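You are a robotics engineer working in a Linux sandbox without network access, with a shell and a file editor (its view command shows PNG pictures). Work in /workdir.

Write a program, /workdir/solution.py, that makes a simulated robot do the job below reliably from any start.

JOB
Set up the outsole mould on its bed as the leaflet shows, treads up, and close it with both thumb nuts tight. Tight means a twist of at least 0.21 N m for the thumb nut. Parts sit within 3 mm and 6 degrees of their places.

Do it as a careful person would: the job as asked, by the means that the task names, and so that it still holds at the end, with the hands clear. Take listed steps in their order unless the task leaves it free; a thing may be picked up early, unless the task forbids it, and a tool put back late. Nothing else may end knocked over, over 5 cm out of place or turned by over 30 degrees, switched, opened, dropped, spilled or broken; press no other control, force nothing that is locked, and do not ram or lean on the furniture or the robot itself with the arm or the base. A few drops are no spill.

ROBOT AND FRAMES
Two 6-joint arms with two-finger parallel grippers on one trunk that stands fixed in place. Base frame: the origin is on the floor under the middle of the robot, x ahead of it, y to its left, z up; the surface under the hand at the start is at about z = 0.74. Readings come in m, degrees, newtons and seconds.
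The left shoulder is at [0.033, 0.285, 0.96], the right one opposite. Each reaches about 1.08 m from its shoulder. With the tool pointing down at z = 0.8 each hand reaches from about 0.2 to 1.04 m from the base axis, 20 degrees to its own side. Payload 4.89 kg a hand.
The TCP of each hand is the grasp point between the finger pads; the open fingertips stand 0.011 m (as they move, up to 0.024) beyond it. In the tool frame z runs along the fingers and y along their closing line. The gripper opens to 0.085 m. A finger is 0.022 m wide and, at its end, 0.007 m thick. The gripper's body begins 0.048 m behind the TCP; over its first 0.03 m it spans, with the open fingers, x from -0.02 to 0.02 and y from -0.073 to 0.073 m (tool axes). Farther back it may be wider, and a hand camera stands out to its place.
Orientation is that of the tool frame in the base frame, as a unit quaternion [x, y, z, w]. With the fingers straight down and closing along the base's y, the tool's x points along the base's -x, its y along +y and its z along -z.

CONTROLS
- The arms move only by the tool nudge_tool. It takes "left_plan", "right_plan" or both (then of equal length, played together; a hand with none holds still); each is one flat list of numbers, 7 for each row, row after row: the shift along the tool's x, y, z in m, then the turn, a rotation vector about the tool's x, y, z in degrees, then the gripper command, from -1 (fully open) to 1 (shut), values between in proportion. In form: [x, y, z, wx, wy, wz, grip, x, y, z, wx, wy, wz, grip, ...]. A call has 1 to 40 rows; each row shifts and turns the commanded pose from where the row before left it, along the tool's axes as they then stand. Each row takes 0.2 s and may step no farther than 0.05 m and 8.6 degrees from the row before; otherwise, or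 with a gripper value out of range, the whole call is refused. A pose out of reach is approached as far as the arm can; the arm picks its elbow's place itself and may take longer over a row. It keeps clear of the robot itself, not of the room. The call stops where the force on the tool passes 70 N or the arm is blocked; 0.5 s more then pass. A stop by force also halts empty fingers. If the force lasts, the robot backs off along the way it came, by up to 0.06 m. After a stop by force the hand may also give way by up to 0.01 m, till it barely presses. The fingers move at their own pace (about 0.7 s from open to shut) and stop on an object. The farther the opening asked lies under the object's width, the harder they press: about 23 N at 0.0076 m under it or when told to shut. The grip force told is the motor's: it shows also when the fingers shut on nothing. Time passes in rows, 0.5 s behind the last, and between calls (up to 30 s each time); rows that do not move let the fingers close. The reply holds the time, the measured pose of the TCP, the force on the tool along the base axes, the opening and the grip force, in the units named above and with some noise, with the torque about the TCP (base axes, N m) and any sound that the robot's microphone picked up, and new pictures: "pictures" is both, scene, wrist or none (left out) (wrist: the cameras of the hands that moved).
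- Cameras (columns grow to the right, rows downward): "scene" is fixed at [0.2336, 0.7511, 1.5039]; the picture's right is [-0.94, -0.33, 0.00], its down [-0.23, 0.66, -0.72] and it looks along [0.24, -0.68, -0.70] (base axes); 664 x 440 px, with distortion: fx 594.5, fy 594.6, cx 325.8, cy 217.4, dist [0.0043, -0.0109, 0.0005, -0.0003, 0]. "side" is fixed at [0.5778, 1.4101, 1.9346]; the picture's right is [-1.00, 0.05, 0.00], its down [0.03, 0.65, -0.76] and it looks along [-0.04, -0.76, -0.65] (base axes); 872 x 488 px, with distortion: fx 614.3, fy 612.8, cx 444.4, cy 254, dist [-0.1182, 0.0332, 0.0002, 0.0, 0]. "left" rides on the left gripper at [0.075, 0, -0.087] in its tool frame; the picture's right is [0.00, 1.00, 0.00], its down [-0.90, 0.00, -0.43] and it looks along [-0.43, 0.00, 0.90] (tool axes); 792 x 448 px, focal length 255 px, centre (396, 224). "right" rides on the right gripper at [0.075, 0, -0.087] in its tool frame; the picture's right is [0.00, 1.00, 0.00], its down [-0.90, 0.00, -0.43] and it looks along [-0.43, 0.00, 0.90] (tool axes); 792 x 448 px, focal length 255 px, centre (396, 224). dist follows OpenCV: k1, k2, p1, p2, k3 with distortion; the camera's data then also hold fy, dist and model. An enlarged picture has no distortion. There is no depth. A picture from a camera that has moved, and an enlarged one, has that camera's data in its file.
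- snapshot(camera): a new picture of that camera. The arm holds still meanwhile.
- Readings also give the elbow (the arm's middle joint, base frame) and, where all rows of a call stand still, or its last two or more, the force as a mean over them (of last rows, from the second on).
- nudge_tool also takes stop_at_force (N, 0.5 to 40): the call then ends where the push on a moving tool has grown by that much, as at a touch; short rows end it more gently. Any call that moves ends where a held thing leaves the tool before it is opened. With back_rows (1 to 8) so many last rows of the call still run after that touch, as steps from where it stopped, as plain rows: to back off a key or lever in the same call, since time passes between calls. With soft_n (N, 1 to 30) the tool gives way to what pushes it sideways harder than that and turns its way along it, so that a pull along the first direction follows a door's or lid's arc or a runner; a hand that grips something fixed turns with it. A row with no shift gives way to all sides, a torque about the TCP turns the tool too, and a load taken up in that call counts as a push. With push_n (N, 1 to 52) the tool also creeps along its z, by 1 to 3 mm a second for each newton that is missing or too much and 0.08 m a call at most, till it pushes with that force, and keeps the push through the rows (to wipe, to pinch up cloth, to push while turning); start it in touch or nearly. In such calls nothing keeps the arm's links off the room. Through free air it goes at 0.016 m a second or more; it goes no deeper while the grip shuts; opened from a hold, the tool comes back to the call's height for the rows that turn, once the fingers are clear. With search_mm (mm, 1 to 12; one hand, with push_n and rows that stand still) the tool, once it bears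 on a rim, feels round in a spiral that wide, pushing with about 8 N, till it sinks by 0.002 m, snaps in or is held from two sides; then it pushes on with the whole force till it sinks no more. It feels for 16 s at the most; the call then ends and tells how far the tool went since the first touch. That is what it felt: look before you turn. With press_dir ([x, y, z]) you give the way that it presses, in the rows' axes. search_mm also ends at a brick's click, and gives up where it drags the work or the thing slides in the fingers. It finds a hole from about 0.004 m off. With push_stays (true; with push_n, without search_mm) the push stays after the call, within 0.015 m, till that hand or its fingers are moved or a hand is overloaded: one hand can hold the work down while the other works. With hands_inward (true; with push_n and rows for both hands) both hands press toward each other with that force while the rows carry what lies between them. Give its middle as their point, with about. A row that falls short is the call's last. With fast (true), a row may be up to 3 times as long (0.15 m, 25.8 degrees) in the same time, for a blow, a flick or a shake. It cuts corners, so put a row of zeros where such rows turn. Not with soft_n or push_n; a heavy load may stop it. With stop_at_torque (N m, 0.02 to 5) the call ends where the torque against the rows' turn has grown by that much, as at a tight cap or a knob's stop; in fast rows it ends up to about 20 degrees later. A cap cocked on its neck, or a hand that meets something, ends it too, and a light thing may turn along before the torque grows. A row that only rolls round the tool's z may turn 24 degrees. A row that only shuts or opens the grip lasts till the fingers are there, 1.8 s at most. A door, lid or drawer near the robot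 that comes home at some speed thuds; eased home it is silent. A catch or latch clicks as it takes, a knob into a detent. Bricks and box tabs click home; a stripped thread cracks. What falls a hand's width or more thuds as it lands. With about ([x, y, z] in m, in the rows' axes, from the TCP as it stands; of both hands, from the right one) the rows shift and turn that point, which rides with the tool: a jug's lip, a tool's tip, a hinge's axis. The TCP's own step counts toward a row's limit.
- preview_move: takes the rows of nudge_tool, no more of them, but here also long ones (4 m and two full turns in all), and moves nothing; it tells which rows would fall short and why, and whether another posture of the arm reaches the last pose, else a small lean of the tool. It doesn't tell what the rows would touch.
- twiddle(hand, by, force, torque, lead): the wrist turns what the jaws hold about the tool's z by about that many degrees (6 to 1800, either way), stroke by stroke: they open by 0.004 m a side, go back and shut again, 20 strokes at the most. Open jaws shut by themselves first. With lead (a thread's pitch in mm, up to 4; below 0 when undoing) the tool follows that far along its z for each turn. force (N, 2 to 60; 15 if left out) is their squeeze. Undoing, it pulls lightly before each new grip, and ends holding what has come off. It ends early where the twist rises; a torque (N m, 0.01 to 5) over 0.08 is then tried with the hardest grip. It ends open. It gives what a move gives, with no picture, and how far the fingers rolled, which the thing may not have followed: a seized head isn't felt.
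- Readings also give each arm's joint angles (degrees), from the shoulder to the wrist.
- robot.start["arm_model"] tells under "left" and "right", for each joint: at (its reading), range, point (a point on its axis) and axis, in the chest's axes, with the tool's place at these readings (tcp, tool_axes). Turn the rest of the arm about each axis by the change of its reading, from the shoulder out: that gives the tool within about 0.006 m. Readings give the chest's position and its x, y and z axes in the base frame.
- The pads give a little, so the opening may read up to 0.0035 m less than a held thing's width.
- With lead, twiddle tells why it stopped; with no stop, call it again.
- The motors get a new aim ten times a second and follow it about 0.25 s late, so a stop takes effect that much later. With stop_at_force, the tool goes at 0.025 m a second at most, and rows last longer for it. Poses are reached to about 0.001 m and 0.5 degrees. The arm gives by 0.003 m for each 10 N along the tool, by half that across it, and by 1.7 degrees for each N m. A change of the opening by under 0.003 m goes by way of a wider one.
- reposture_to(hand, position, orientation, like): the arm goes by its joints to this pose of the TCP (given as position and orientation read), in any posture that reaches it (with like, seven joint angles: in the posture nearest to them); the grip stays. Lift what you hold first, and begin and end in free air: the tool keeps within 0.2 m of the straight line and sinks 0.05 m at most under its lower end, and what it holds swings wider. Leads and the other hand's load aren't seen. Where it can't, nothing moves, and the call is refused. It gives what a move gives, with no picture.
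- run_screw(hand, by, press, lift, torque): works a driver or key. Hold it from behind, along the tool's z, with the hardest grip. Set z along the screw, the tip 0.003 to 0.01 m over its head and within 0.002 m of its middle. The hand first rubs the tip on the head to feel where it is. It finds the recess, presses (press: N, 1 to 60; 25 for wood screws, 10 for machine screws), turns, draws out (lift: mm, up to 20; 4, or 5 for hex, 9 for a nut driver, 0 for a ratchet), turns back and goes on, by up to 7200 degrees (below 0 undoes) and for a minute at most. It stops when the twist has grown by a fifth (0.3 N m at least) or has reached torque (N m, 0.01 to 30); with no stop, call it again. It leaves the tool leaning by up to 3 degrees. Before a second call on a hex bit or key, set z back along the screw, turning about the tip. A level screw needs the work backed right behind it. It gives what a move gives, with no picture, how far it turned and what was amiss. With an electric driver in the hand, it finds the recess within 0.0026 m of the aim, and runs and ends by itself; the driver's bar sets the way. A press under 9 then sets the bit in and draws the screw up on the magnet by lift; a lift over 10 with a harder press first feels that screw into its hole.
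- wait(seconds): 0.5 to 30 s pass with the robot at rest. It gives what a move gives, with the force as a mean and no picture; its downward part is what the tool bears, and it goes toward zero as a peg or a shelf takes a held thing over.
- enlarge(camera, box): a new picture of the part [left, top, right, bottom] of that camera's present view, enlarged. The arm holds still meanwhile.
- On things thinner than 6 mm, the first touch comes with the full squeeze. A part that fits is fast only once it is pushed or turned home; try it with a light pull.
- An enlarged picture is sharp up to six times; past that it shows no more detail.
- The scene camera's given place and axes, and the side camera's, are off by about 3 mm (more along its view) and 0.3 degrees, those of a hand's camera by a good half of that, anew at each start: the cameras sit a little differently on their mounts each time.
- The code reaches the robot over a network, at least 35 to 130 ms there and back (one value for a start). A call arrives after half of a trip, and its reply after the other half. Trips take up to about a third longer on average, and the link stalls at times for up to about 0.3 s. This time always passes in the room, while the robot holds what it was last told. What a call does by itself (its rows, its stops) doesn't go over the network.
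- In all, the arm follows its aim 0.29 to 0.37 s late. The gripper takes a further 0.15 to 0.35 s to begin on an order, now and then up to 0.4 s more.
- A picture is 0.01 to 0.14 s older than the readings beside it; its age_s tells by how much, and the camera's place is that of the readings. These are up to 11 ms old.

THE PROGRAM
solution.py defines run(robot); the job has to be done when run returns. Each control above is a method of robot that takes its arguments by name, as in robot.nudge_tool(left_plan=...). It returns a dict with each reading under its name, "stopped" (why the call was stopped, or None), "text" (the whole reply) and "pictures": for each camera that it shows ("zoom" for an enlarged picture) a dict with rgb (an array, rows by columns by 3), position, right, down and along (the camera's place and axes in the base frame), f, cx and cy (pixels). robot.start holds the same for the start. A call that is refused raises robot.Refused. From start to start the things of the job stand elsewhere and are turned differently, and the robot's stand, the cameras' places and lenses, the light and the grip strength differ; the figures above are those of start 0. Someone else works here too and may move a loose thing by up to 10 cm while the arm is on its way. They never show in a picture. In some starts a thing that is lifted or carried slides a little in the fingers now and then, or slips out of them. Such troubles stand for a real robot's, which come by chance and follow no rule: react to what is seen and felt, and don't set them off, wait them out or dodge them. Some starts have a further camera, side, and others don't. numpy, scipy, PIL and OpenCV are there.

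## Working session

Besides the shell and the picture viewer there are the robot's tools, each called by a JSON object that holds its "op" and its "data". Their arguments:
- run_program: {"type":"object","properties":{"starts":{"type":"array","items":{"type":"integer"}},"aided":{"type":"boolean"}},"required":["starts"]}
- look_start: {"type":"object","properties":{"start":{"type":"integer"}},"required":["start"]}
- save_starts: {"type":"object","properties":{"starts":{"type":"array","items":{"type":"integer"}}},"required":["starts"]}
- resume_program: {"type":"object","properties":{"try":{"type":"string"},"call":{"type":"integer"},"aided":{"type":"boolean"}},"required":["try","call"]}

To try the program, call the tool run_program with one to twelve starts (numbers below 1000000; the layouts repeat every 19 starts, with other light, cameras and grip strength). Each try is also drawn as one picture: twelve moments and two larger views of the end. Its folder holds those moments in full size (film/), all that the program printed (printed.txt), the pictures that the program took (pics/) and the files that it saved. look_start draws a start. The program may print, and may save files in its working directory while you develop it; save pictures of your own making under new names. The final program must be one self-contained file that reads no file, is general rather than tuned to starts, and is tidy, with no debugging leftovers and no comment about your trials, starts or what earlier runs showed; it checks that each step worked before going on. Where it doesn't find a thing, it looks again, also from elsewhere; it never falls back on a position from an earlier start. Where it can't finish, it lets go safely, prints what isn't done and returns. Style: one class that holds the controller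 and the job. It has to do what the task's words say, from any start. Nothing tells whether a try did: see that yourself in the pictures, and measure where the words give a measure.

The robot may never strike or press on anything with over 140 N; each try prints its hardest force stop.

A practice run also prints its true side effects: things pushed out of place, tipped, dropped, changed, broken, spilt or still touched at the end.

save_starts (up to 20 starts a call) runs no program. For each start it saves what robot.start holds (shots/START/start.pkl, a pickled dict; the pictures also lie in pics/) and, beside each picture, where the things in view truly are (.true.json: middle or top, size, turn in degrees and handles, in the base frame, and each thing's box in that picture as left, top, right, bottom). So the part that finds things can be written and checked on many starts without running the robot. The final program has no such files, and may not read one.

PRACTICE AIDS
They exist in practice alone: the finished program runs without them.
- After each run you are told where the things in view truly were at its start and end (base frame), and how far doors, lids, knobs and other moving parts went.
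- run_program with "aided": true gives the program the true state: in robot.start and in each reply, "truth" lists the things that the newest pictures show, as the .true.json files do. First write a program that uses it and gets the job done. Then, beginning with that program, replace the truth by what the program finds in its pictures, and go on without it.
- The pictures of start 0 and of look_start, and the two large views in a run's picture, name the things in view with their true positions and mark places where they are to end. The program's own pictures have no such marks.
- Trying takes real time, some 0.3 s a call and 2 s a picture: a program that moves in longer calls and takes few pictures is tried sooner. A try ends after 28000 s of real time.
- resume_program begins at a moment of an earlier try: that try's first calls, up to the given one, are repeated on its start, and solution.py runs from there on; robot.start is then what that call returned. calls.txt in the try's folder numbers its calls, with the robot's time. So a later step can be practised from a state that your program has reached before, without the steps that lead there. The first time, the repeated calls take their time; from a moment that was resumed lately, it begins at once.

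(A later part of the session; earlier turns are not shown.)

View /tmp/a.png

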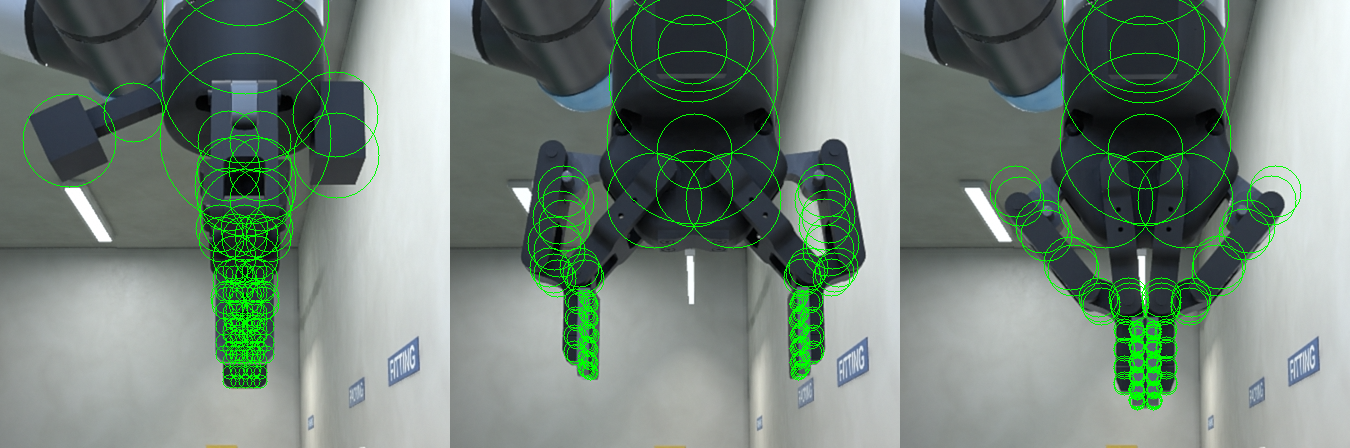

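```bash
cd /workdir && ls -la . src dev runs && cat src/a_geometry.py src/b_shapes.py
```

```text
.:
total 40
drwxr-xr-x  8 agent agent 4096 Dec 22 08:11 .
drwxr-xr-x 22 root  root  4096 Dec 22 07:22 ..
drwxr-xr-x  2 agent agent 4096 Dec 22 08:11 dev
drwxr-xr-x  2 agent agent 4096 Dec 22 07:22 pics
drwxr-xr-x  7 agent agent 4096 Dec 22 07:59 runs
drwxr-xr-x 21 agent agent 4096 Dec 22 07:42 shots
-rw-r--r--  1 agent agent 4413 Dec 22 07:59 solution.py
drwxr-xr-x  2 agent agent 4096 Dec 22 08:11 src
drwxr-xr-x  3 agent agent 4096 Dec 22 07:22 start0

dev:
total 4080
drwxr-xr-x 2 agent agent    4096 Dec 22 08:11 .
drwxr-xr-x 8 agent agent    4096 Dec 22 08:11 ..
-rw-r--r-- 1 agent agent    1147 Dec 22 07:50 base.py
-rw-r--r-- 1 agent agent   25581 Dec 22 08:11 lib.py
-rw-r--r-- 1 agent agent     354 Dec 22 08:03 m1.py
-rw-r--r-- 1 agent agent    2219 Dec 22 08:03 m2.py
-rw-r--r-- 1 agent agent    2632 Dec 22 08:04 m2b.py
-rw-r--r-- 1 agent agent     625 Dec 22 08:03 m3.py
-rw-r--r-- 1 agent agent     883 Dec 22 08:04 m4.py
-rw-r--r-- 1 agent agent    2697 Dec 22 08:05 m5.py
-rw-r--r-- 1 agent agent    3192 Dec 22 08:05 m6.py
-rw-r--r-- 1 agent agent    3242 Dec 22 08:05 m7.py
-rw-r--r-- 1 agent agent    1496 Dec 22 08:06 m8.py
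-rw-r--r-- 1 agent agent 1001295 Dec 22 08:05 pocket.npy
-rw-r--r-- 1 agent agent   64128 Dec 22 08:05 rim.npy
-rw-r--r-- 1 agent agent    1282 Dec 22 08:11 t1.py
-rw-r--r-- 1 agent agent 3003629 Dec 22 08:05 treads.npy
-rw-r--r-- 1 agent agent    2648 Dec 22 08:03 vis0.py
-rw-r--r-- 1 agent agent     344 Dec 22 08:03 x0.npy
-rw-r--r-- 1 agent agent     344 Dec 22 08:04 xa.npy
-rw-r--r-- 1 agent agent     344 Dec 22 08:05 xb.npy
-rw-r--r-- 1 agent agent     344 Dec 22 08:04 xc.npy

runs:
total 28
drwxr-xr-x 7 agent agent 4096 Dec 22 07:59 .
drwxr-xr-x 8 agent agent 4096 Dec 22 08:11 ..
drwxr-xr-x 4 agent agent 4096 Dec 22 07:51 002_start0
drwxr-xr-x 4 agent agent 4096 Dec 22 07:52 003_start0
drwxr-xr-x 4 agent agent 4096 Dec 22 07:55 004_start0
drwxr-xr-x 4 agent agent 4096 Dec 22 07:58 005_start0
drwxr-xr-x 4 agent agent 4096 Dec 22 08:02 006_start0

src:
total 40
drwxr-xr-x 2 agent agent  4096 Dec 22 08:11 .
drwxr-xr-x 8 agent agent  4096 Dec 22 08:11 ..
-rw-r--r-- 1 agent agent  1814 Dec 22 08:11 a_geometry.py
-rw-r--r-- 1 agent agent 10210 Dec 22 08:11 b_shapes.py
-rw-r--r-- 1 agent agent  3406 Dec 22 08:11 c_robot.py
-rw-r--r-- 1 agent agent 10151 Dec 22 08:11 d_vision.py
"""Sets up the outsole mould as its leaflet shows and closes it with both thumb nuts.

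The hand cameras are calibrated on the bed. Parts are found, and measured on the table, in the
fingers and in their places, by fitting their edges to pictures. Poses are 4 x 4 matrices in the
base frame, in metres; the drawings of the parts are in millimetres.
"""
from functools import lru_cache
from types import SimpleNamespace as Record

import cv2
import numpy as np
from scipy.fft import fft2, ifft2
from scipy.interpolate import splev, splprep
from scipy.spatial.transform import Rotation

MM = 1e-3
UP = np.array([0.0, 0.0, 1.0])


# ---------------------------------------------------------------- poses

def pose(position=(0, 0, 0), turn=(0, 0, 0)):
    """A pose from a position and a rotation vector in degrees."""
    matrix = np.eye(4)
    matrix[:3, :3] = cv2.Rodrigues(np.radians(np.array(turn, float)))[0]
    matrix[:3, 3] = position
    return matrix


def spin(degrees):
    return pose(turn=(0, 0, degrees))


def raised(matrix, height):
    return pose((0, 0, height)) @ matrix


def inverse(matrix):
    return np.linalg.inv(matrix)


def apply(matrix, points):
    return np.asarray(points) @ matrix[:3, :3].T + matrix[:3, 3]


def unit(vectors):
    return vectors / (np.linalg.norm(vectors, axis=-1, keepdims=True) + 1e-12)


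def turn_of(matrix):
    return Rotation.from_matrix(matrix[:3, :3]).as_rotvec(degrees=True)


def angle_between(a, b):
    return np.degrees(np.arccos(np.clip(unit(a) @ unit(b), -1, 1)))


def lean_of(matrix):
    return angle_between(matrix[:3, 2], UP)


def apart(a, b):
    return np.linalg.norm(a[:3, 3] - b[:3, 3])


def screw(step):
    """The pose for a small step: three shifts in metres, three turns in radians."""
    return pose(step[:3], np.degrees(step[3:]))


# ---------------------------------------------------------------- drawings of the parts

def circle(radius, x=0.0, y=0.0):
    angle = np.linspace(0, 2 * np.pi, 48, endpoint=False)
    return np.c_[x + radius * np.cos(angle), y + radius * np.sin(angle)]


def box(x0, x1, y0, y1):
    return np.array([(x0, y0), (x1, y0), (x1, y1), (x0, y1)], float)


def along(outline, spacing):
    """Evenly spaced points of a counter-clockwise outline, and its outward normals there."""
    loop = np.vstack([outline, outline[:1]])
    run = np.r_[0, np.cumsum(np.linalg.norm(np.diff(loop, axis=0), axis=1))]
    count = max(16, int(run[-1] / spacing))
    at = (np.arange(count) + 0.5) * run[-1] / count
    before, points, after = (np.c_[np.interp(at + d, run, loop[:, 0]), np.interp(at + d, run, loop[:, 1])]
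                             for d in (-0.3, 0, 0.3))
    return points, unit(after - before)[:, ::-1] * (1, -1)


def sole(inset):
    """The outline of the bed's pocket (heel at -x), shrunk by inset."""
    knots = [(83.9, 3.8), (82, 15), (74, 26.1), (58, 33.6), (38, 36), (18, 33.9), (-6, 29.6), (-18, 28.7),
             (-42, 29.9), (-62, 26.2), (-76, 17.5), (-83.1, 0), (-76, -17.5), (-62, -26.1), (-42, -29.7),
             (-18, -28.6), (-6, -29.5), (18, -33.6), (28, -34.4), (48, -31.7), (67, -23.8), (80, -12.3),
             (83.9, 3.8)]
    curve = splprep(np.array(knots).T, s=0, per=True)[0]
    points, normals = along(np.array(splev(np.linspace(0, 1, 400, endpoint=False), curve)).T, 0.5)
    return points - inset * normals


def edge_rows(points, normals, z, face, convex, shade):
    """Edge samples: point, normal within the face, the face's side (+-z), whether the edge also shows
    from behind that face, and +1 or -1 if it is known to get lighter or darker along the normal."""
    return np.c_[points, np.full(len(points), z), normals, np.tile((face, convex, shade), (len(points), 1))]


def rim(outline, z, face=1, shade=0, spacing=2.0):
    return edge_rows(*along(outline, spacing), z, face, True, shade)


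def mark(outline, z, face=1, shade=0, spacing=2.0):
    return edge_rows(*along(outline, spacing), z, face, False, shade)


def tread(outline):
    """Both edges of the dark wavy ribs within the outline of an insert."""
    y = np.arange(-36, 36, 2.0)
    phase = 2 * np.pi * (y + 0.15) / 23.3
    normals = unit(np.c_[np.ones_like(y), -2.1 * 2 * np.pi / 23.3 * np.cos(phase)])
    rows = np.vstack([edge_rows(np.c_[x + 2.1 * np.sin(phase) + 1.39 * side, y], side * normals, 15.5, 1, False, 1)
                      for x in np.delete(-79.85 + 7.2 * np.arange(23), (7, 15)) for side in (-1, 1)])
    depth = np.array([cv2.pointPolygonTest(outline.astype(np.float32), tuple(row[:2]), True) for row in rows])
    return rows[(depth > 3) & (np.hypot(*(rows[:, :2] - BUTTON_HOLE).T) > 12.5)]


def make_shape(name, prisms, edges=(), barrels=(), grips=(), colour=None, patches=(), origin=(0, 0), seat=0.0):
    """A shape about its own origin, which lies at origin and height seat in the bed's frame.

    prisms: (outline, foot, top) that make up its body; barrels: (radius, foot, top) of a round part;
    grips: (x, y, direction of closing, width, depth below the top); patches: spots that show its colour.
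    """
    shift = np.array([*origin, 0.0])
    solids, hull = [], []
    for outline, foot, top in prisms:
        outline = outline - shift[:2]
        corner = outline.min(0) - 40
        inside = np.ones(np.ceil((outline.max(0) + 40 - corner) * 2).astype(int)[::-1], np.uint8)
        cv2.fillPoly(inside, [np.round((outline - corner) * 2).astype(np.int32)], 0)
        solids.append(Record(corner=corner * MM, foot=foot * MM, top=top * MM,
                             distance=cv2.distanceTransform(inside, cv2.DIST_L2, 5) * 0.5 * MM))
        points = along(outline, 8)[0]
        hull += [np.c_[points, np.full(len(points), z)] * MM for z in (foot, top)]
    rows = np.vstack(edges) if edges else np.zeros((0, 8))
    return Record(name=name, solids=solids, hull=np.vstack(hull), colour=colour,
                  size=np.linalg.norm(np.vstack(hull), axis=1).max(), height=max(s.top for s in solids),
                  points=(rows[:, :3] - shift) * MM, normals=np.c_[rows[:, 3:5], np.zeros(len(rows))],
                  face=rows[:, 5], convex=rows[:, 6] > 0, shade=rows[:, 7], barrels=np.array(barrels) * MM,
                  round=len(barrels) > 0, home=pose(np.array([*origin, seat]) * MM),
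                  patches=(np.reshape(patches, (-1, 3)) - shift) * MM,
                  grips=[Record(point=np.array([x - origin[0], y - origin[1]]) * MM, direction=direction,
                                width=width * MM, depth=depth * MM) for x, y, direction, width, depth in grips])


def make_insert(name, x0, x1, grips, holes=()):
    outline = sole(1.6)
    outline = outline[(outline[:, 0] >= x0) & (outline[:, 0] <= x1)]
    edges = [tread(outline), rim(outline, 14.6), rim(outline, 0.4, -1, spacing=4)]
    edges += [mark(hole, z, face) for hole in holes for z, face in ((15, 1), (0, -1))]
    return make_shape(name, [(outline, 0, 16)], edges, grips=grips, origin=((x0 + x1) / 2, 0), seat=BED_TOP - 5)


def make_ring(name, side, colour):
    inner = sole(0)
    inner = inner[inner[:, 1] * side > 0.5]
    inner = inner[np.argsort(-np.arctan2(inner[:, 1] * side, inner[:, 0]))]
    outer = np.array([(99.6, 0.4), (99.6, 57), (95, 61.6), (-95, 61.6), (-99.6, 57), (-99.6, 0.4)]) * (1, side)
    outline = np.vstack([inner, outer])[::side]
    edges = [rim(outline, 19.8, spacing=3), rim(outline, 0.3, -1, spacing=8)]
    edges += [mark(circle(7, x, 47 * side), 20) for x in (-78, 78)]
    grips = [(-11, 45.3 * side, 90, 33.4, 7.5), (36, 48.3 * side, 90, 27.5, 7.5), (-44, 45.5 * side, 90, 33, 7.5)]
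    return make_shape(name, [(outline, 0, 20)], edges, grips=grips, colour=colour, origin=(0, 31 * side),
                      patches=[(x, 50 * side, 20) for x in range(-60, 61, 20)], seat=BED_TOP)


def make_lid():
    quarter = np.array([(135.6, 6), (132.5, 14.5), (124, 17.6), (99.6, 17.6), (99.6, 57), (95, 61.6)])
    half = np.vstack([quarter, quarter[::-1] * (-1, 1)])
    outline, handle = np.vstack([half, -half]), box(-22, 34, -10, 10)
    holes = [circle(7.15, *at) for at in PIN_HOLES] + [circle(5.8, *at) for at in STUDS]
    edges = [rim(outline, 6.8, spacing=5), rim(handle, 32.3), mark(circle(6.8, *SPRUE_HOLE), 7, spacing=0.7)]
    edges += [mark(hole, 7) for hole in holes]
    return make_shape("lid", [(outline, 0, 7), (handle, 7, 33)], edges, seat=BED_TOP + 20, colour="black",
                      grips=[(2, 0, 90, 20, 20), (6, 0, 0, 56, 20)], patches=[(x, 0, 33) for x in (-14, 6, 26)])


def make_round(name, barrels, edges, depth, colour=None, patch=(0, 0)):
    radius = barrels[0][0]
    return make_shape(name, [(circle(r), foot, top) for r, foot, top in barrels], edges, barrels,
                      [(0, 0, direction, 2 * radius, depth) for direction in range(0, 180, 15)], colour,
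                      [(x, y, patch[1]) for x, y in circle(patch[0])[::6]])


def make_bed():
    plate = box(-145, 145, -75, 75)
    edges = [rim(plate, BED_TOP, shade=1, spacing=6), mark(sole(0.3), BED_TOP, shade=1, spacing=4)]
    edges += [mark(circle(6.8, *at), BED_TOP, shade=1) for at in PIN_HOLES]
    edges += [mark(circle(3, *at), STUD_TOP, shade=-1) for at in STUDS]
    bolts = [(circle(5, x, y), 0, BED_TOP + 3) for x in (-135, 135) for y in (-63, 63)]
    studs = [(circle(4, *at), 0, STUD_TOP) for at in STUDS]
    return make_shape("bed", [(plate, 0, BED_TOP)] + studs + bolts, edges)


TABLE = 0.74
BED_TOP, STUD_TOP, PIN_DEPTH = 25, 65.6, 14
PIN_HOLES = [(-78, 47), (78, 47), (-78, -47), (78, -47)]
STUDS = [(-118, 0), (118, 0)]
BUTTON_HOLE, SPRUE_HOLE = (-0.9, 0), (-60, 0)

BED = make_bed()
HEEL = make_insert("heel insert", -81.6, -29.2, [(-55.3, 0, 0, 52, 8), (-41, 0, 90, 56.6, 8)])
ARCH = make_insert("arch insert", -28.3, 26.8, [(-16, 0, 90, 56.5, 8), (-0.7, 0, 0, 55, 8)],
                   [circle(8.6, *BUTTON_HOLE)])
TOE = make_insert("toe insert", 27.5, 82.4, [(55, 3, 0, 54.7, 8), (38, 0.8, 84, 67.5, 8)])
BLUE_RING = make_ring("blue side ring", 1, "blue")
YELLOW_RING = make_ring("yellow side ring", -1, "yellow")
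LID = make_lid()
BUTTON = make_round("size button", [(7.5, 0, 19)], [rim(circle(7.4), 18.6), rim(circle(7.4), 0.7, -1)],
                    8, "orange", (5.8, 19))
PIN = make_round("guide pin", [(6, 3, 43), (3.7, 0, 46)],
                 [mark(circle(3.7), 46), rim(circle(6), 43), rim(circle(6), 3, -1), mark(circle(3.7), 0, -1)], 22)
BUSH = make_round("sprue bush", [(11, 7, 19), (6, 0, 7)],
                  [rim(circle(10.8), 18.8), mark(circle(5), 19), rim(circle(10.9), 7.2, -1), mark(circle(5.5), 0, -1)],
                  9.5, "yellow", (8, 19))
NUT = make_round("thumb nut", [(14.7, 4, 16), (9, 0, 4)],
                 [rim(circle(14.6), 15.7), mark(circle(4.4), 16), rim(circle(14.6), 4.3, -1), mark(circle(9), 0, -1)],
                 10, "black", (10, 16))

# What stands fixed at the station, in the bed's frame, and the walls behind it and at its toe end.
FIXTURES = [(make_shape("pin rack", [(box(180, 438, 20, 62), 0, 20)]), np.eye(4)),
            (make_shape("trial outsoles", [(box(350, 535, 205, 390), 0, 10)]), np.eye(4)),
            (make_shape("leaflet", [(np.array([(208, 0), (410, 0), (410, 275), (208, 6)], float), -145, 285)]),
             pose(turn=np.full(3, 120 / np.sqrt(3))))]
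SIDE_WALL, BACK_WALL, TABLE_FRONT = 0.6, 0.42, -0.385


def distance_to(shape, matrix, points):
    """How far each point is from the body of the shape at that pose; 0 inside."""
    local = apply(inverse(matrix), points)
    nearest = np.full(local.shape[:-1], np.inf)
    for solid in shape.solids:
        cell = (local[..., :2] - solid.corner) / (0.5 * MM)
        index = np.clip(cell.round(), 0, np.array(solid.distance.shape[::-1]) - 1).astype(int)
        beyond = np.maximum(np.linalg.norm(cell - index, axis=-1) - 1, 0) * 0.5 * MM
        over = np.maximum(0, np.maximum(local[..., 2] - solid.top, solid.foot - local[..., 2]))
        nearest = np.minimum(nearest, np.hypot(solid.distance[index[..., 1], index[..., 0]] + beyond, over))
    return nearest
```

```bash
cd /workdir && cat src/c_robot.py src/d_vision.py && cat solution.py && cat dev/base.py && nproc && free -g
```

```text
# ---------------------------------------------------------------- the hand and the arm

OPEN = 0.085
FINGERS_DOWN = pose(turn=(0, 180, 0))
CAMERA_MOUNT = pose((0.075, 0, -0.0873), (0, -25.5, 0)) @ spin(90)
SIDE = {"left": 1, "right": -1}


def fingertip(opening):
    """How far the fingertips stand beyond the TCP; they swing forward as they close."""
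    return np.sqrt(0.05715 ** 2 - (opening / 2 - 0.0053) ** 2) - 0.0326


@lru_cache(maxsize=None)
def hand_spheres(opening):
    """Spheres (x, y, z, radius in the tool frame) that fill the hand at that opening."""
    half, tip = opening / 2 / MM, fingertip(opening) / MM
    finger = [(x, half + 3.6, tip - z, 3.6) for x in (-7.7, -3.9, 0, 3.9, 7.7) for z in (3.4, 8, 14, 20, 27, 34)]
    finger += [(x, half + 9, tip - z, 5) for x in (-3.5, 3.5) for z in (11, 18, 26, 34)]
    finger += [(x, half + y, tip - 47, 9) for x in (-9, 0, 9) for y in (7, 20)]
    finger += [(x, (1 - t) * (half + 20) + t * 58, (1 - t) * (tip - 47) - t * 72, 12) for x in (-6, 6)
               for t in (0.33, 0.67, 1)]
    finger.append((0, 18, -70, 22))
    body = [(0, 0, z, 40) for z in (-100, -130, -165, -200)] + [(0, 0, -250, 52)]
    cameras = [(81, 0, -99, 22), (52, 0, -113, 14), (-42, 0, -92, 20), (-42, 0, -112, 20)]
    return np.vstack([finger, np.array(finger) * (1, -1, 1, 1), body, cameras]) * MM


def arm_posture(hand, base, tools):
    """For tool poses (n x 4 x 4): the reach that is left, the last joint's angle and the wrist's spheres."""
    wrist = tools[:, :3, 3] - 0.242 * tools[:, :3, 2] - base
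    span = np.maximum(np.hypot(wrist[:, 0], wrist[:, 1]), 0.135)
    heading = np.arctan2(wrist[:, 1], wrist[:, 0]) + SIDE[hand] * np.arcsin(0.134 / span)
    across = np.c_[-np.sin(heading), np.cos(heading), np.zeros(len(heading))]
    ahead = unit(np.cross(tools[:, :3, 2], across))
    knuckle = wrist - 0.1 * ahead
    stretch = np.linalg.norm(knuckle + SIDE[hand] * 0.134 * across, axis=1)
    roll = np.degrees(np.arctan2((tools[:, :3, 1] * ahead).sum(1), -(tools[:, :3, 0] * ahead).sum(1)))
    centres = np.stack([knuckle + SIDE[hand] * out * across for out in (0, 0.075, 0.147)], 1) + base
    return np.minimum(0.817 - stretch, stretch - 0.17), roll, centres


def tool_pose(position, yaw=0.0, pitch=0.0):
    """Fingers down, turned by yaw about the vertical and leaning by pitch about their closing line."""
    return pose(position, (0, 0, yaw)) @ pose(turn=(0, pitch, 0)) @ FINGERS_DOWN


def yaw_and_lean(tool):
    upright = tool @ FINGERS_DOWN
    yaw = np.degrees(np.arctan2(upright[1, 0] - upright[0, 1], upright[0, 0] + upright[1, 1]))
    return yaw, turn_of(spin(-yaw) @ upright)


def glide(start, goal, extra_turn=0.0, step=0.04, step_degrees=8.0):
    """Tool poses on the straight line from start to goal, with a gentle start and stop."""
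    (yaw0, lean0), (yaw1, lean1) = yaw_and_lean(start), yaw_and_lean(goal)
    sweep = (yaw1 - yaw0 + 180) % 360 - 180 + extra_turn
    need = max(apart(start, goal) / step, np.hypot(sweep, np.linalg.norm(lean1 - lean0)) / step_degrees)
    count = int(np.ceil(need)) + (2 if need > 0.5 else 0)
    pace = np.minimum(np.minimum(np.arange(1, count + 1), np.arange(count, 0, -1)), 3)
    return [pose(start[:3, 3] + t * (goal[:3, 3] - start[:3, 3]), (0, 0, yaw0 + t * sweep))
            @ pose(turn=lean0 + t * (lean1 - lean0)) @ FINGERS_DOWN for t in np.cumsum(pace) / pace.sum()]


# ---------------------------------------------------------------- pictures

def project(view, points):
    local = apply(inverse(view.camera), points)
    return local[..., :2] / np.maximum(local[..., 2:], 1e-3) * view.f + view.centre


def in_frame(view, pixels, border=3):
    return ((pixels > border) & (pixels < np.array(view.rgb.shape[1::-1]) - 1 - border)).all(-1)


def sample(view, pixels, blur):
    """Colours at the pixels (rows x columns x 2) of the picture, smoothed over about blur pixels."""
    level = max(0, int(round(2 * np.log2(max(blur, 0.1) / 0.8))))
    if level not in view.blurred:
        view.blurred[level] = cv2.GaussianBlur(view.rgb.astype(np.float32), (0, 0), 0.8 * 2 ** (level / 2))
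    return cv2.remap(view.blurred[level], pixels.astype(np.float32), None, cv2.INTER_LINEAR,
                     borderMode=cv2.BORDER_REPLICATE)


def behind_hand(view, points):
    """Which points the camera's own hand hides."""
    spheres = hand_spheres(view.opening)
    spheres = spheres[spheres[:, 2] > -0.08]
    centres = apply(view.tool, spheres[:, :3]) - view.camera[:3, 3]
    rays = points - view.camera[:3, 3]
    depth = unit(rays) @ centres.T
    hits = (centres ** 2).sum(1) - depth ** 2 < (spheres[:, 3] + 0.8 * MM) ** 2
    return (hits & (depth < np.linalg.norm(rays, axis=1)[:, None] + 3 * MM)).any(1)


def visible_edges(shape, matrix, eye):
    """Points of the edges that show from eye, the directions across and along them, and their shades."""
    local_eye = apply(inverse(matrix), eye)
    to_eye = local_eye - shape.points
    shows = (to_eye[:, 2] * shape.face > 0) | (shape.convex & ((to_eye * shape.normals).sum(1) > 0))
    points, normals, shade = shape.points[shows], shape.normals[shows], shape.shade[shows]
    tangents = np.cross(UP, normals)
    for radius, foot, top in shape.barrels[:1]:
        off_axis = np.hypot(*local_eye[:2])
        if off_axis < 0.15 * abs(local_eye[2]):
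            continue
        heights = np.arange(foot + MM, top, 2 * MM)
        for side in (-1, 1):
            angle = np.arctan2(local_eye[1], local_eye[0]) + side * np.arccos(radius / off_axis)
            outward = np.tile((np.cos(angle), np.sin(angle), 0), (len(heights), 1))
            points = np.vstack([points, radius * outward + heights[:, None] * UP])
            normals, tangents = np.vstack([normals, outward]), np.vstack([tangents, 0 * outward + UP])
            shade = np.r_[shade, 0 * heights]
    across = unit(np.cross(points - local_eye, tangents))
    across *= np.where((across * normals).sum(1) < 0, -1, 1)[:, None]
    return apply(matrix, points), across @ matrix[:3, :3].T, tangents @ matrix[:3, :3].T, shade


def find_edges(view, shape, matrix, reach):
    """Looks up to reach to either side of each visible edge point for the edge in the picture.

    Gives the points, the directions looked along, the offsets found (nan for none) and the shades.
    """
    eye = view.camera[:3, 3]
    points, across, tangents, shade = visible_edges(shape, matrix, eye)
    keep = in_frame(view, project(view, points), 5) & ~behind_hand(view, points)
    points, across, tangents, shade = points[keep], across[keep], tangents[keep], shade[keep]
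    if not len(points):
        return points, across, shade, shade
    pixel = np.mean((points - eye) @ view.camera[:3, 2]) / view.f
    reach = max(reach, 1.5 * pixel)
    step = max(reach / 10, pixel / 2)
    offsets = np.arange(-int(reach / step) - 2, int(reach / step) + 3) * step
    line = points[:, None] + offsets[:, None] * across[:, None]
    shift = max(0.4 * MM, pixel) * tangents[:, None]
    before, middle, after = (sample(view, project(view, line + k * shift), step / pixel) for k in (-1, 0, 1))
    profile = (before + middle + after) / 3
    slope = profile[:, 2:] - profile[:, :-2]
    strength = np.where(shade[:, None] == 0, np.linalg.norm(slope, axis=2) / np.sqrt(3), shade[:, None] * slope.mean(2))
    peaks = (strength[:, 1:-1] >= strength[:, :-2]) & (strength[:, 1:-1] > strength[:, 2:])
    nearness = np.exp(-0.5 * (offsets[2:-2] / reach) ** 2)
    best = np.argmax(peaks * np.maximum(strength[:, 1:-1], 0) * nearness, axis=1)
    row = np.arange(len(best))
    low, peak, high = (strength[row, best + k] for k in range(3))
    offset = offsets[best + 2] + step * np.clip((high - low) / (2 * (2 * peak - low - high) + 1e-6), -0.5, 0.5)
    lengthwise = np.linalg.norm((after - before)[row, best + 2], axis=1) / np.sqrt(3) / np.linalg.norm(shift[0])
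    found = peaks[row, best] & (peak > 2.5) & (lengthwise < 0.6 * peak / step)
    return points, across, np.where(found, offset, np.nan), shade


def lever(points, across, frame):
    """How much a step of the frame, in its own axes, moves each point along its direction."""
    local, direction = apply(inverse(frame), points), across @ frame[:3, :3]
    return np.c_[direction, np.cross(local, direction)]


def robust_step(matrix, offsets, scale, spread, so_far):
    """Solves matrix @ step = offsets despite outliers; so_far + step is held to within about spread."""
    step = np.zeros(matrix.shape[1])
    for widen in (4, 2, 1, 1):
        weights = 1 / (1 + ((offsets - matrix @ step) / (widen * scale)) ** 2) / (0.6 * MM) ** 2
        step = np.linalg.solve((matrix.T * weights) @ matrix + np.diag(spread ** -2.0),
                               (matrix.T * weights) @ offsets - so_far / spread ** 2)
    return step


def spread_of(shifts, turns):
    return np.r_[np.array(shifts) * MM, np.radians(turns)]


RESTING = spread_of((20, 20, 0.01), (0.01, 0.01, 30))


def fit(views, shape, matrix, spread=RESTING, axes=np.eye(4), reaches=(3, 2, 1.2, 0.8)):
    """Moves the pose, by about spread along and about the given axes, until its edges meet the pictures'."""
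    frame = axes.copy()
    frame[:3, 3] = apply(matrix, (0, 0, shape.height / 2))
    within, moved = inverse(frame) @ matrix, np.zeros(6)
    for reach in np.array(reaches) * MM:
        points, across, offsets, _ = map(np.concatenate, zip(*(find_edges(view, shape, frame @ within, reach)
                                                               for view in views)))
        found = np.isfinite(offsets)
        step = robust_step(lever(points[found], across[found], frame), offsets[found], reach / 4, spread, moved)
        frame, moved = frame @ screw(step), moved + step
    return frame @ within


def agreement(views, shape, matrix):
    """From 0 to 1, how much of the shape at that pose the pictures show."""
    _, _, offsets, shade = map(np.concatenate, zip(*(find_edges(view, shape, matrix, 1.5 * MM) for view in views)))
    if len(offsets) < 0.2 * len(shape.points):
        return 0.0
    met = np.abs(np.nan_to_num(offsets, nan=1.0)) < 0.6 * MM
    return float(np.mean([met[group].mean() for group in (shade == 0, shade != 0) if group.sum() > 0.1 * len(met)]))


def gradient_field(views, height, corner, cells, cell):
    """Directions of the edges on a level plane as complex numbers: with their sense, and doubled without."""
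    x, y = np.meshgrid(*(corner[k] + np.arange(cells[k]) * cell for k in (0, 1)))
    grid = np.dstack([x, y, np.full(x.shape, height)])
    signed, unsigned, total = np.zeros(x.shape, np.complex64), np.zeros(x.shape, np.complex64), 1e-6
    for view in views:
        pixels = project(view, grid)
        drop = view.camera[2, 3] - height
        colours = sample(view, pixels, 0.5 * cell * view.f / drop)
        slope = cv2.Sobel(colours, cv2.CV_32F, 1, 0, scale=0.25) + 1j * cv2.Sobel(colours, cv2.CV_32F, 0, 1, scale=0.25)
        grey, doubled = slope.mean(2), (slope ** 2).mean(2)
        weight = in_frame(view, pixels) * (drop / np.linalg.norm(grid - view.camera[:3, 3], axis=2)) ** 3
        signed += weight * grey / (np.abs(grey) + 6)
        unsigned += weight * doubled / (np.abs(doubled) + 36)
        total = total + weight
    return signed / total, unsigned / total


def candidates(views, shape, rest, area, count):
    """The likeliest poses of the shape, lying as in rest but anywhere in the area (x0, y0, x1, y1)."""
    cell = (1 if shape.size < 0.06 else 2) * MM
    points, across, _, shade = visible_edges(shape, rest, rest[:3, 3] + 100 * UP)
    height = np.percentile(points[:, 2], 70)
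    level = np.abs(points[:, 2] - height) < 4 * MM
    spots, normals = ((v[level, 0] + 1j * v[level, 1]) for v in (points - rest[:3, 3], across))
    shade = shade[level]
    half = int(np.abs(spots).max() / cell) + 2
    corner = np.array(area[:2]) - half * cell
    cells = [cv2.getOptimalDFTSize(int(extent / cell) + 2 * half) for extent in np.subtract(area[2:], area[:2])]
    spectra = [fft2(field) for field in gradient_field(views, height, corner, cells, cell)]
    groups = [(spectrum, members, power) for spectrum, members, power in zip(spectra, (shade != 0, shade == 0), (1, 2))
              if members.any()]
    upright_round = shape.round and abs(rest[2, 2]) > 0.99
    best, best_yaw = np.zeros(cells[::-1]), np.zeros(cells[::-1])
    for yaw in [0] if upright_round else np.arange(0, 360, min(10, np.degrees(2.2 / half))):
        turned = np.exp(1j * np.radians(yaw))
        column, row = (np.round(part(spots * turned / cell)).astype(int) for part in (np.real, np.imag))
        product = 0
        for spectrum, members, power in groups:
            template = np.zeros(cells[::-1], np.complex64)
            values = (normals * turned) ** power * np.where(shade == 0, 1, shade)
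            np.add.at(template, (row[members], column[members]), values[members] / members.sum())
            product = product + spectrum * np.conj(fft2(template)) / len(groups)
        score = ifft2(product).real
        best_yaw, best = np.where(score > best, yaw, best_yaw), np.maximum(score, best)
    best[:half], best[-half:], best[:, :half], best[:, -half:] = 0, 0, 0, 0
    rows, columns = np.nonzero((best > 0.1) & (best == cv2.dilate(best, np.ones((7, 7), np.uint8))))
    order = np.argsort(-best[rows, columns])[:count]
    flat = pose((*-rest[:2, 3], 0)) @ rest
    return [pose((*(corner + cell * np.array([c, r])), 0), (0, 0, best_yaw[r, c])) @ flat
            for r, c in zip(rows[order], columns[order])]


import numpy as np, cv2, pickle
from scipy.spatial.transform import Rotation as Rot

def down(yaw=0.0):
    return Rot.from_euler('z', yaw, degrees=True) * Rot.from_quat([0, 1, 0, 0])

class B:
    def __init__(s, robot):
        s.r = robot; s.last = robot.start
        s.cmd = {h: (np.array(robot.start[h+'_position']), Rot.from_quat(robot.start[h+'_orientation'])) for h in ('left','right')}
        s.grip = {'left': -1, 'right': -1}
    def go(s, h, p, R=None, grip=None, step=0.045, **kw):
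        p0, R0 = s.cmd[h]
        R = R0 if R is None else R
        p = np.array(p, float)
        if grip is not None: s.grip[h] = grip
        rv = (R0.inv()*R).as_rotvec()
        n = int(max(1, np.ceil(np.linalg.norm(p-p0)/step), np.ceil(np.degrees(np.linalg.norm(rv))/8.4)))
        rows = []
        for i in range(n):
            Ri = R0*Rot.from_rotvec(rv*i/n)
            rows += list(Ri.inv().apply((p-p0)/n)) + list(np.degrees(rv/n)) + [s.grip[h]]
        s.last = s.r.nudge_tool(**{h+'_plan': [float(v) for v in rows]}, **kw)
        s.cmd[h] = (p, R)
        if s.last['stopped']: print('STOP', s.last['stopped'])
        return s.last

def proj(p, P):
    d = np.array(P)-p['position']
    z = d@p['along']
    return np.array([p['cx']+p['f']*(d@p['right'])/z, p['cy']+p['f']*(d@p['down'])/z])

CAM = np.array([0.075,0,-0.087])
LOG = []
def zoom(b,h,p,P,size,name,rd):
    u,v = proj(p,P)
    dist=(np.array(P)-p['position'])@p['along']
    w = max(66, p['f']*size/dist/2)
    u=np.clip(u,w,792-w); v=np.clip(v,w*448/792,448-w*448/792)
    z = b.r.enlarge(camera=h, box=[int(u-w),int(v-w*448/792),int(u+w),int(v+w*448/792)])
    LOG.append((name, h, z['pictures']['zoom'], p, {k:v for k,v in rd.items() if k!='pictures'}))

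def look(b, h, P, dist, tilt, size, name, yaw=0, elev=None, targets=None):
    R = Rot.from_euler('z', yaw, degrees=True)*Rot.from_euler('y', 25.5-tilt, degrees=True) * down()
    e = np.radians(tilt if elev is None else elev)
    d = Rot.from_euler('z', yaw, degrees=True).apply([np.sin(e),0,-np.cos(e)])
    c = np.array(P)-d*dist
    b.go(h, c-R.apply(CAM), R)
    r = b.r.nudge_tool(**{h+'_plan':[0,0,0,0,0,0,-1]*4}, pictures='wrist')
    p = r['pictures'][h]
    for T in (targets or [P]): zoom(b,h,p,T,size,name,r)

def run(robot):
    b = B(robot)
    b.go('left', [0.5, 0.45, 1.1])
    T=[[0.577,-0.08,0.765],[0.577,0.08,0.765]]
    C=[0.577,0,0.765]
    for h,yaws in (('right',(0,-60,-120,-30,60,120,180,90)),('left',(0,60,120,30,-60,-120,-180,-90))):
        for k,yaw in enumerate(yaws):
            tilt=[25.5,5,25.5,45][k%4]
            look(b,h,C,0.27,tilt,0.24 if abs(np.sin(np.radians(yaw)))<0.6 else 0.3,'bed',yaw=yaw,elev=tilt-15,targets=T)
        if h=='right':
            b.go(h,[0.55,-0.2,0.95],down())
            for name,P,yaw in (('heel',[0.383,-0.089,0.756],-38),('arch',[0.529,-0.299,0.756],-5),('toe',[0.374,-0.45,0.756],76),('toe',[0.374,-0.45,0.756],0)):
                look(b,h,P,0.2,5,0.15,name,yaw=yaw,elev=0)
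            b.go(h,[0.55,-0.3,0.95],down())
    for name,P,yaw,sz in (('blue',[0.59,0.26,0.76],-30,0.23),('yellow',[0.352,0.132,0.76],49,0.23),('lid',[0.789,0.319,0.747],13,0.3)):
        b.go('left',b.cmd['left'][0],down(0))
        look(b,'left',P,0.25,5,sz,name,yaw=yaw,elev=0)
    # gripper shape, seen by the other hand
    b.go('left',[0.55,0.22,1.0],down(0))
    b.go('right',[0.55,-0.2,1.0],down(90))
    Rr=Rot.from_euler('z', 90, degrees=True)*Rot.from_euler('y', 25.5-100, degrees=True) * down()
    b.go('right',[0.55,0.0,1.0],Rr)
    for yaw,g in ((0,-1),(90,-1),(90,0),(90,1),(0,1)):
        b.go('left',[0.55,0.22,1.0],down(yaw),grip=g)
        r = robot.nudge_tool(left_plan=[0,0,0,0,0,0,g]*6,right_plan=[0,0,0,0,0,0,-1]*6, pictures='wrist')
        zoom(b,'right',r['pictures']['right'],[0.55,0.22,1.06],0.36,'hand',r)
    b.go('right',[0.55,-0.3,0.95],down(0))
    for g in (-1,-0.5,0,0.5,1):
        b.go('left',[0.45,0.36,0.775],down(0),grip=g)
        robot.nudge_tool(left_plan=[0,0,0,0,0,0,g]*5)
        r=robot.nudge_tool(left_plan=[0,0,0.001,0,0,0,g]*30,stop_at_force=3)
        print(g,r['left_width'],r['left_position'],r['left_contact_force'],r['stopped'],r['time_s'])
        r=robot.wait(seconds=0.5)
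        print('   ',r['left_position'],r['left_contact_force'])
        b.cmd['left']=(np.array(r['left_position']),b.cmd['left'][1])
    print(r['text'])
    pickle.dump(LOG,open('close.pkl','wb'))
import numpy as np, cv2, pickle
from scipy.spatial.transform import Rotation as Rot

def down(yaw=0.0):
    return Rot.from_euler('z', yaw, degrees=True) * Rot.from_quat([0, 1, 0, 0])

class B:
    def __init__(s, robot):
        s.r = robot; s.last = robot.start
        s.cmd = {h: (np.array(robot.start[h+'_position']), Rot.from_quat(robot.start[h+'_orientation'])) for h in ('left','right')}
        s.grip = {'left': -1, 'right': -1}
    def go(s, h, p, R=None, grip=None, step=0.045, **kw):
        p0, R0 = s.cmd[h]
        R = R0 if R is None else R
        p = np.array(p, float)
        if grip is not None: s.grip[h] = grip
        rv = (R0.inv()*R).as_rotvec()
        n = int(max(1, np.ceil(np.linalg.norm(p-p0)/step), np.ceil(np.degrees(np.linalg.norm(rv))/8.4)))
        rows = []
        for i in range(n):
            Ri = R0*Rot.from_rotvec(rv*i/n)
            rows += list(Ri.inv().apply((p-p0)/n)) + list(np.degrees(rv/n)) + [s.grip[h]]
        s.last = s.r.nudge_tool(**{h+'_plan': [float(v) for v in rows]}, **kw)
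        s.cmd[h] = (p, R)
        if s.last['stopped']: print('STOP', s.last['stopped'])
        return s.last
2
               total        used        free      shared  buff/cache   available
Mem:               3           0           3           0           0           3
Swap:              0           0           0
```

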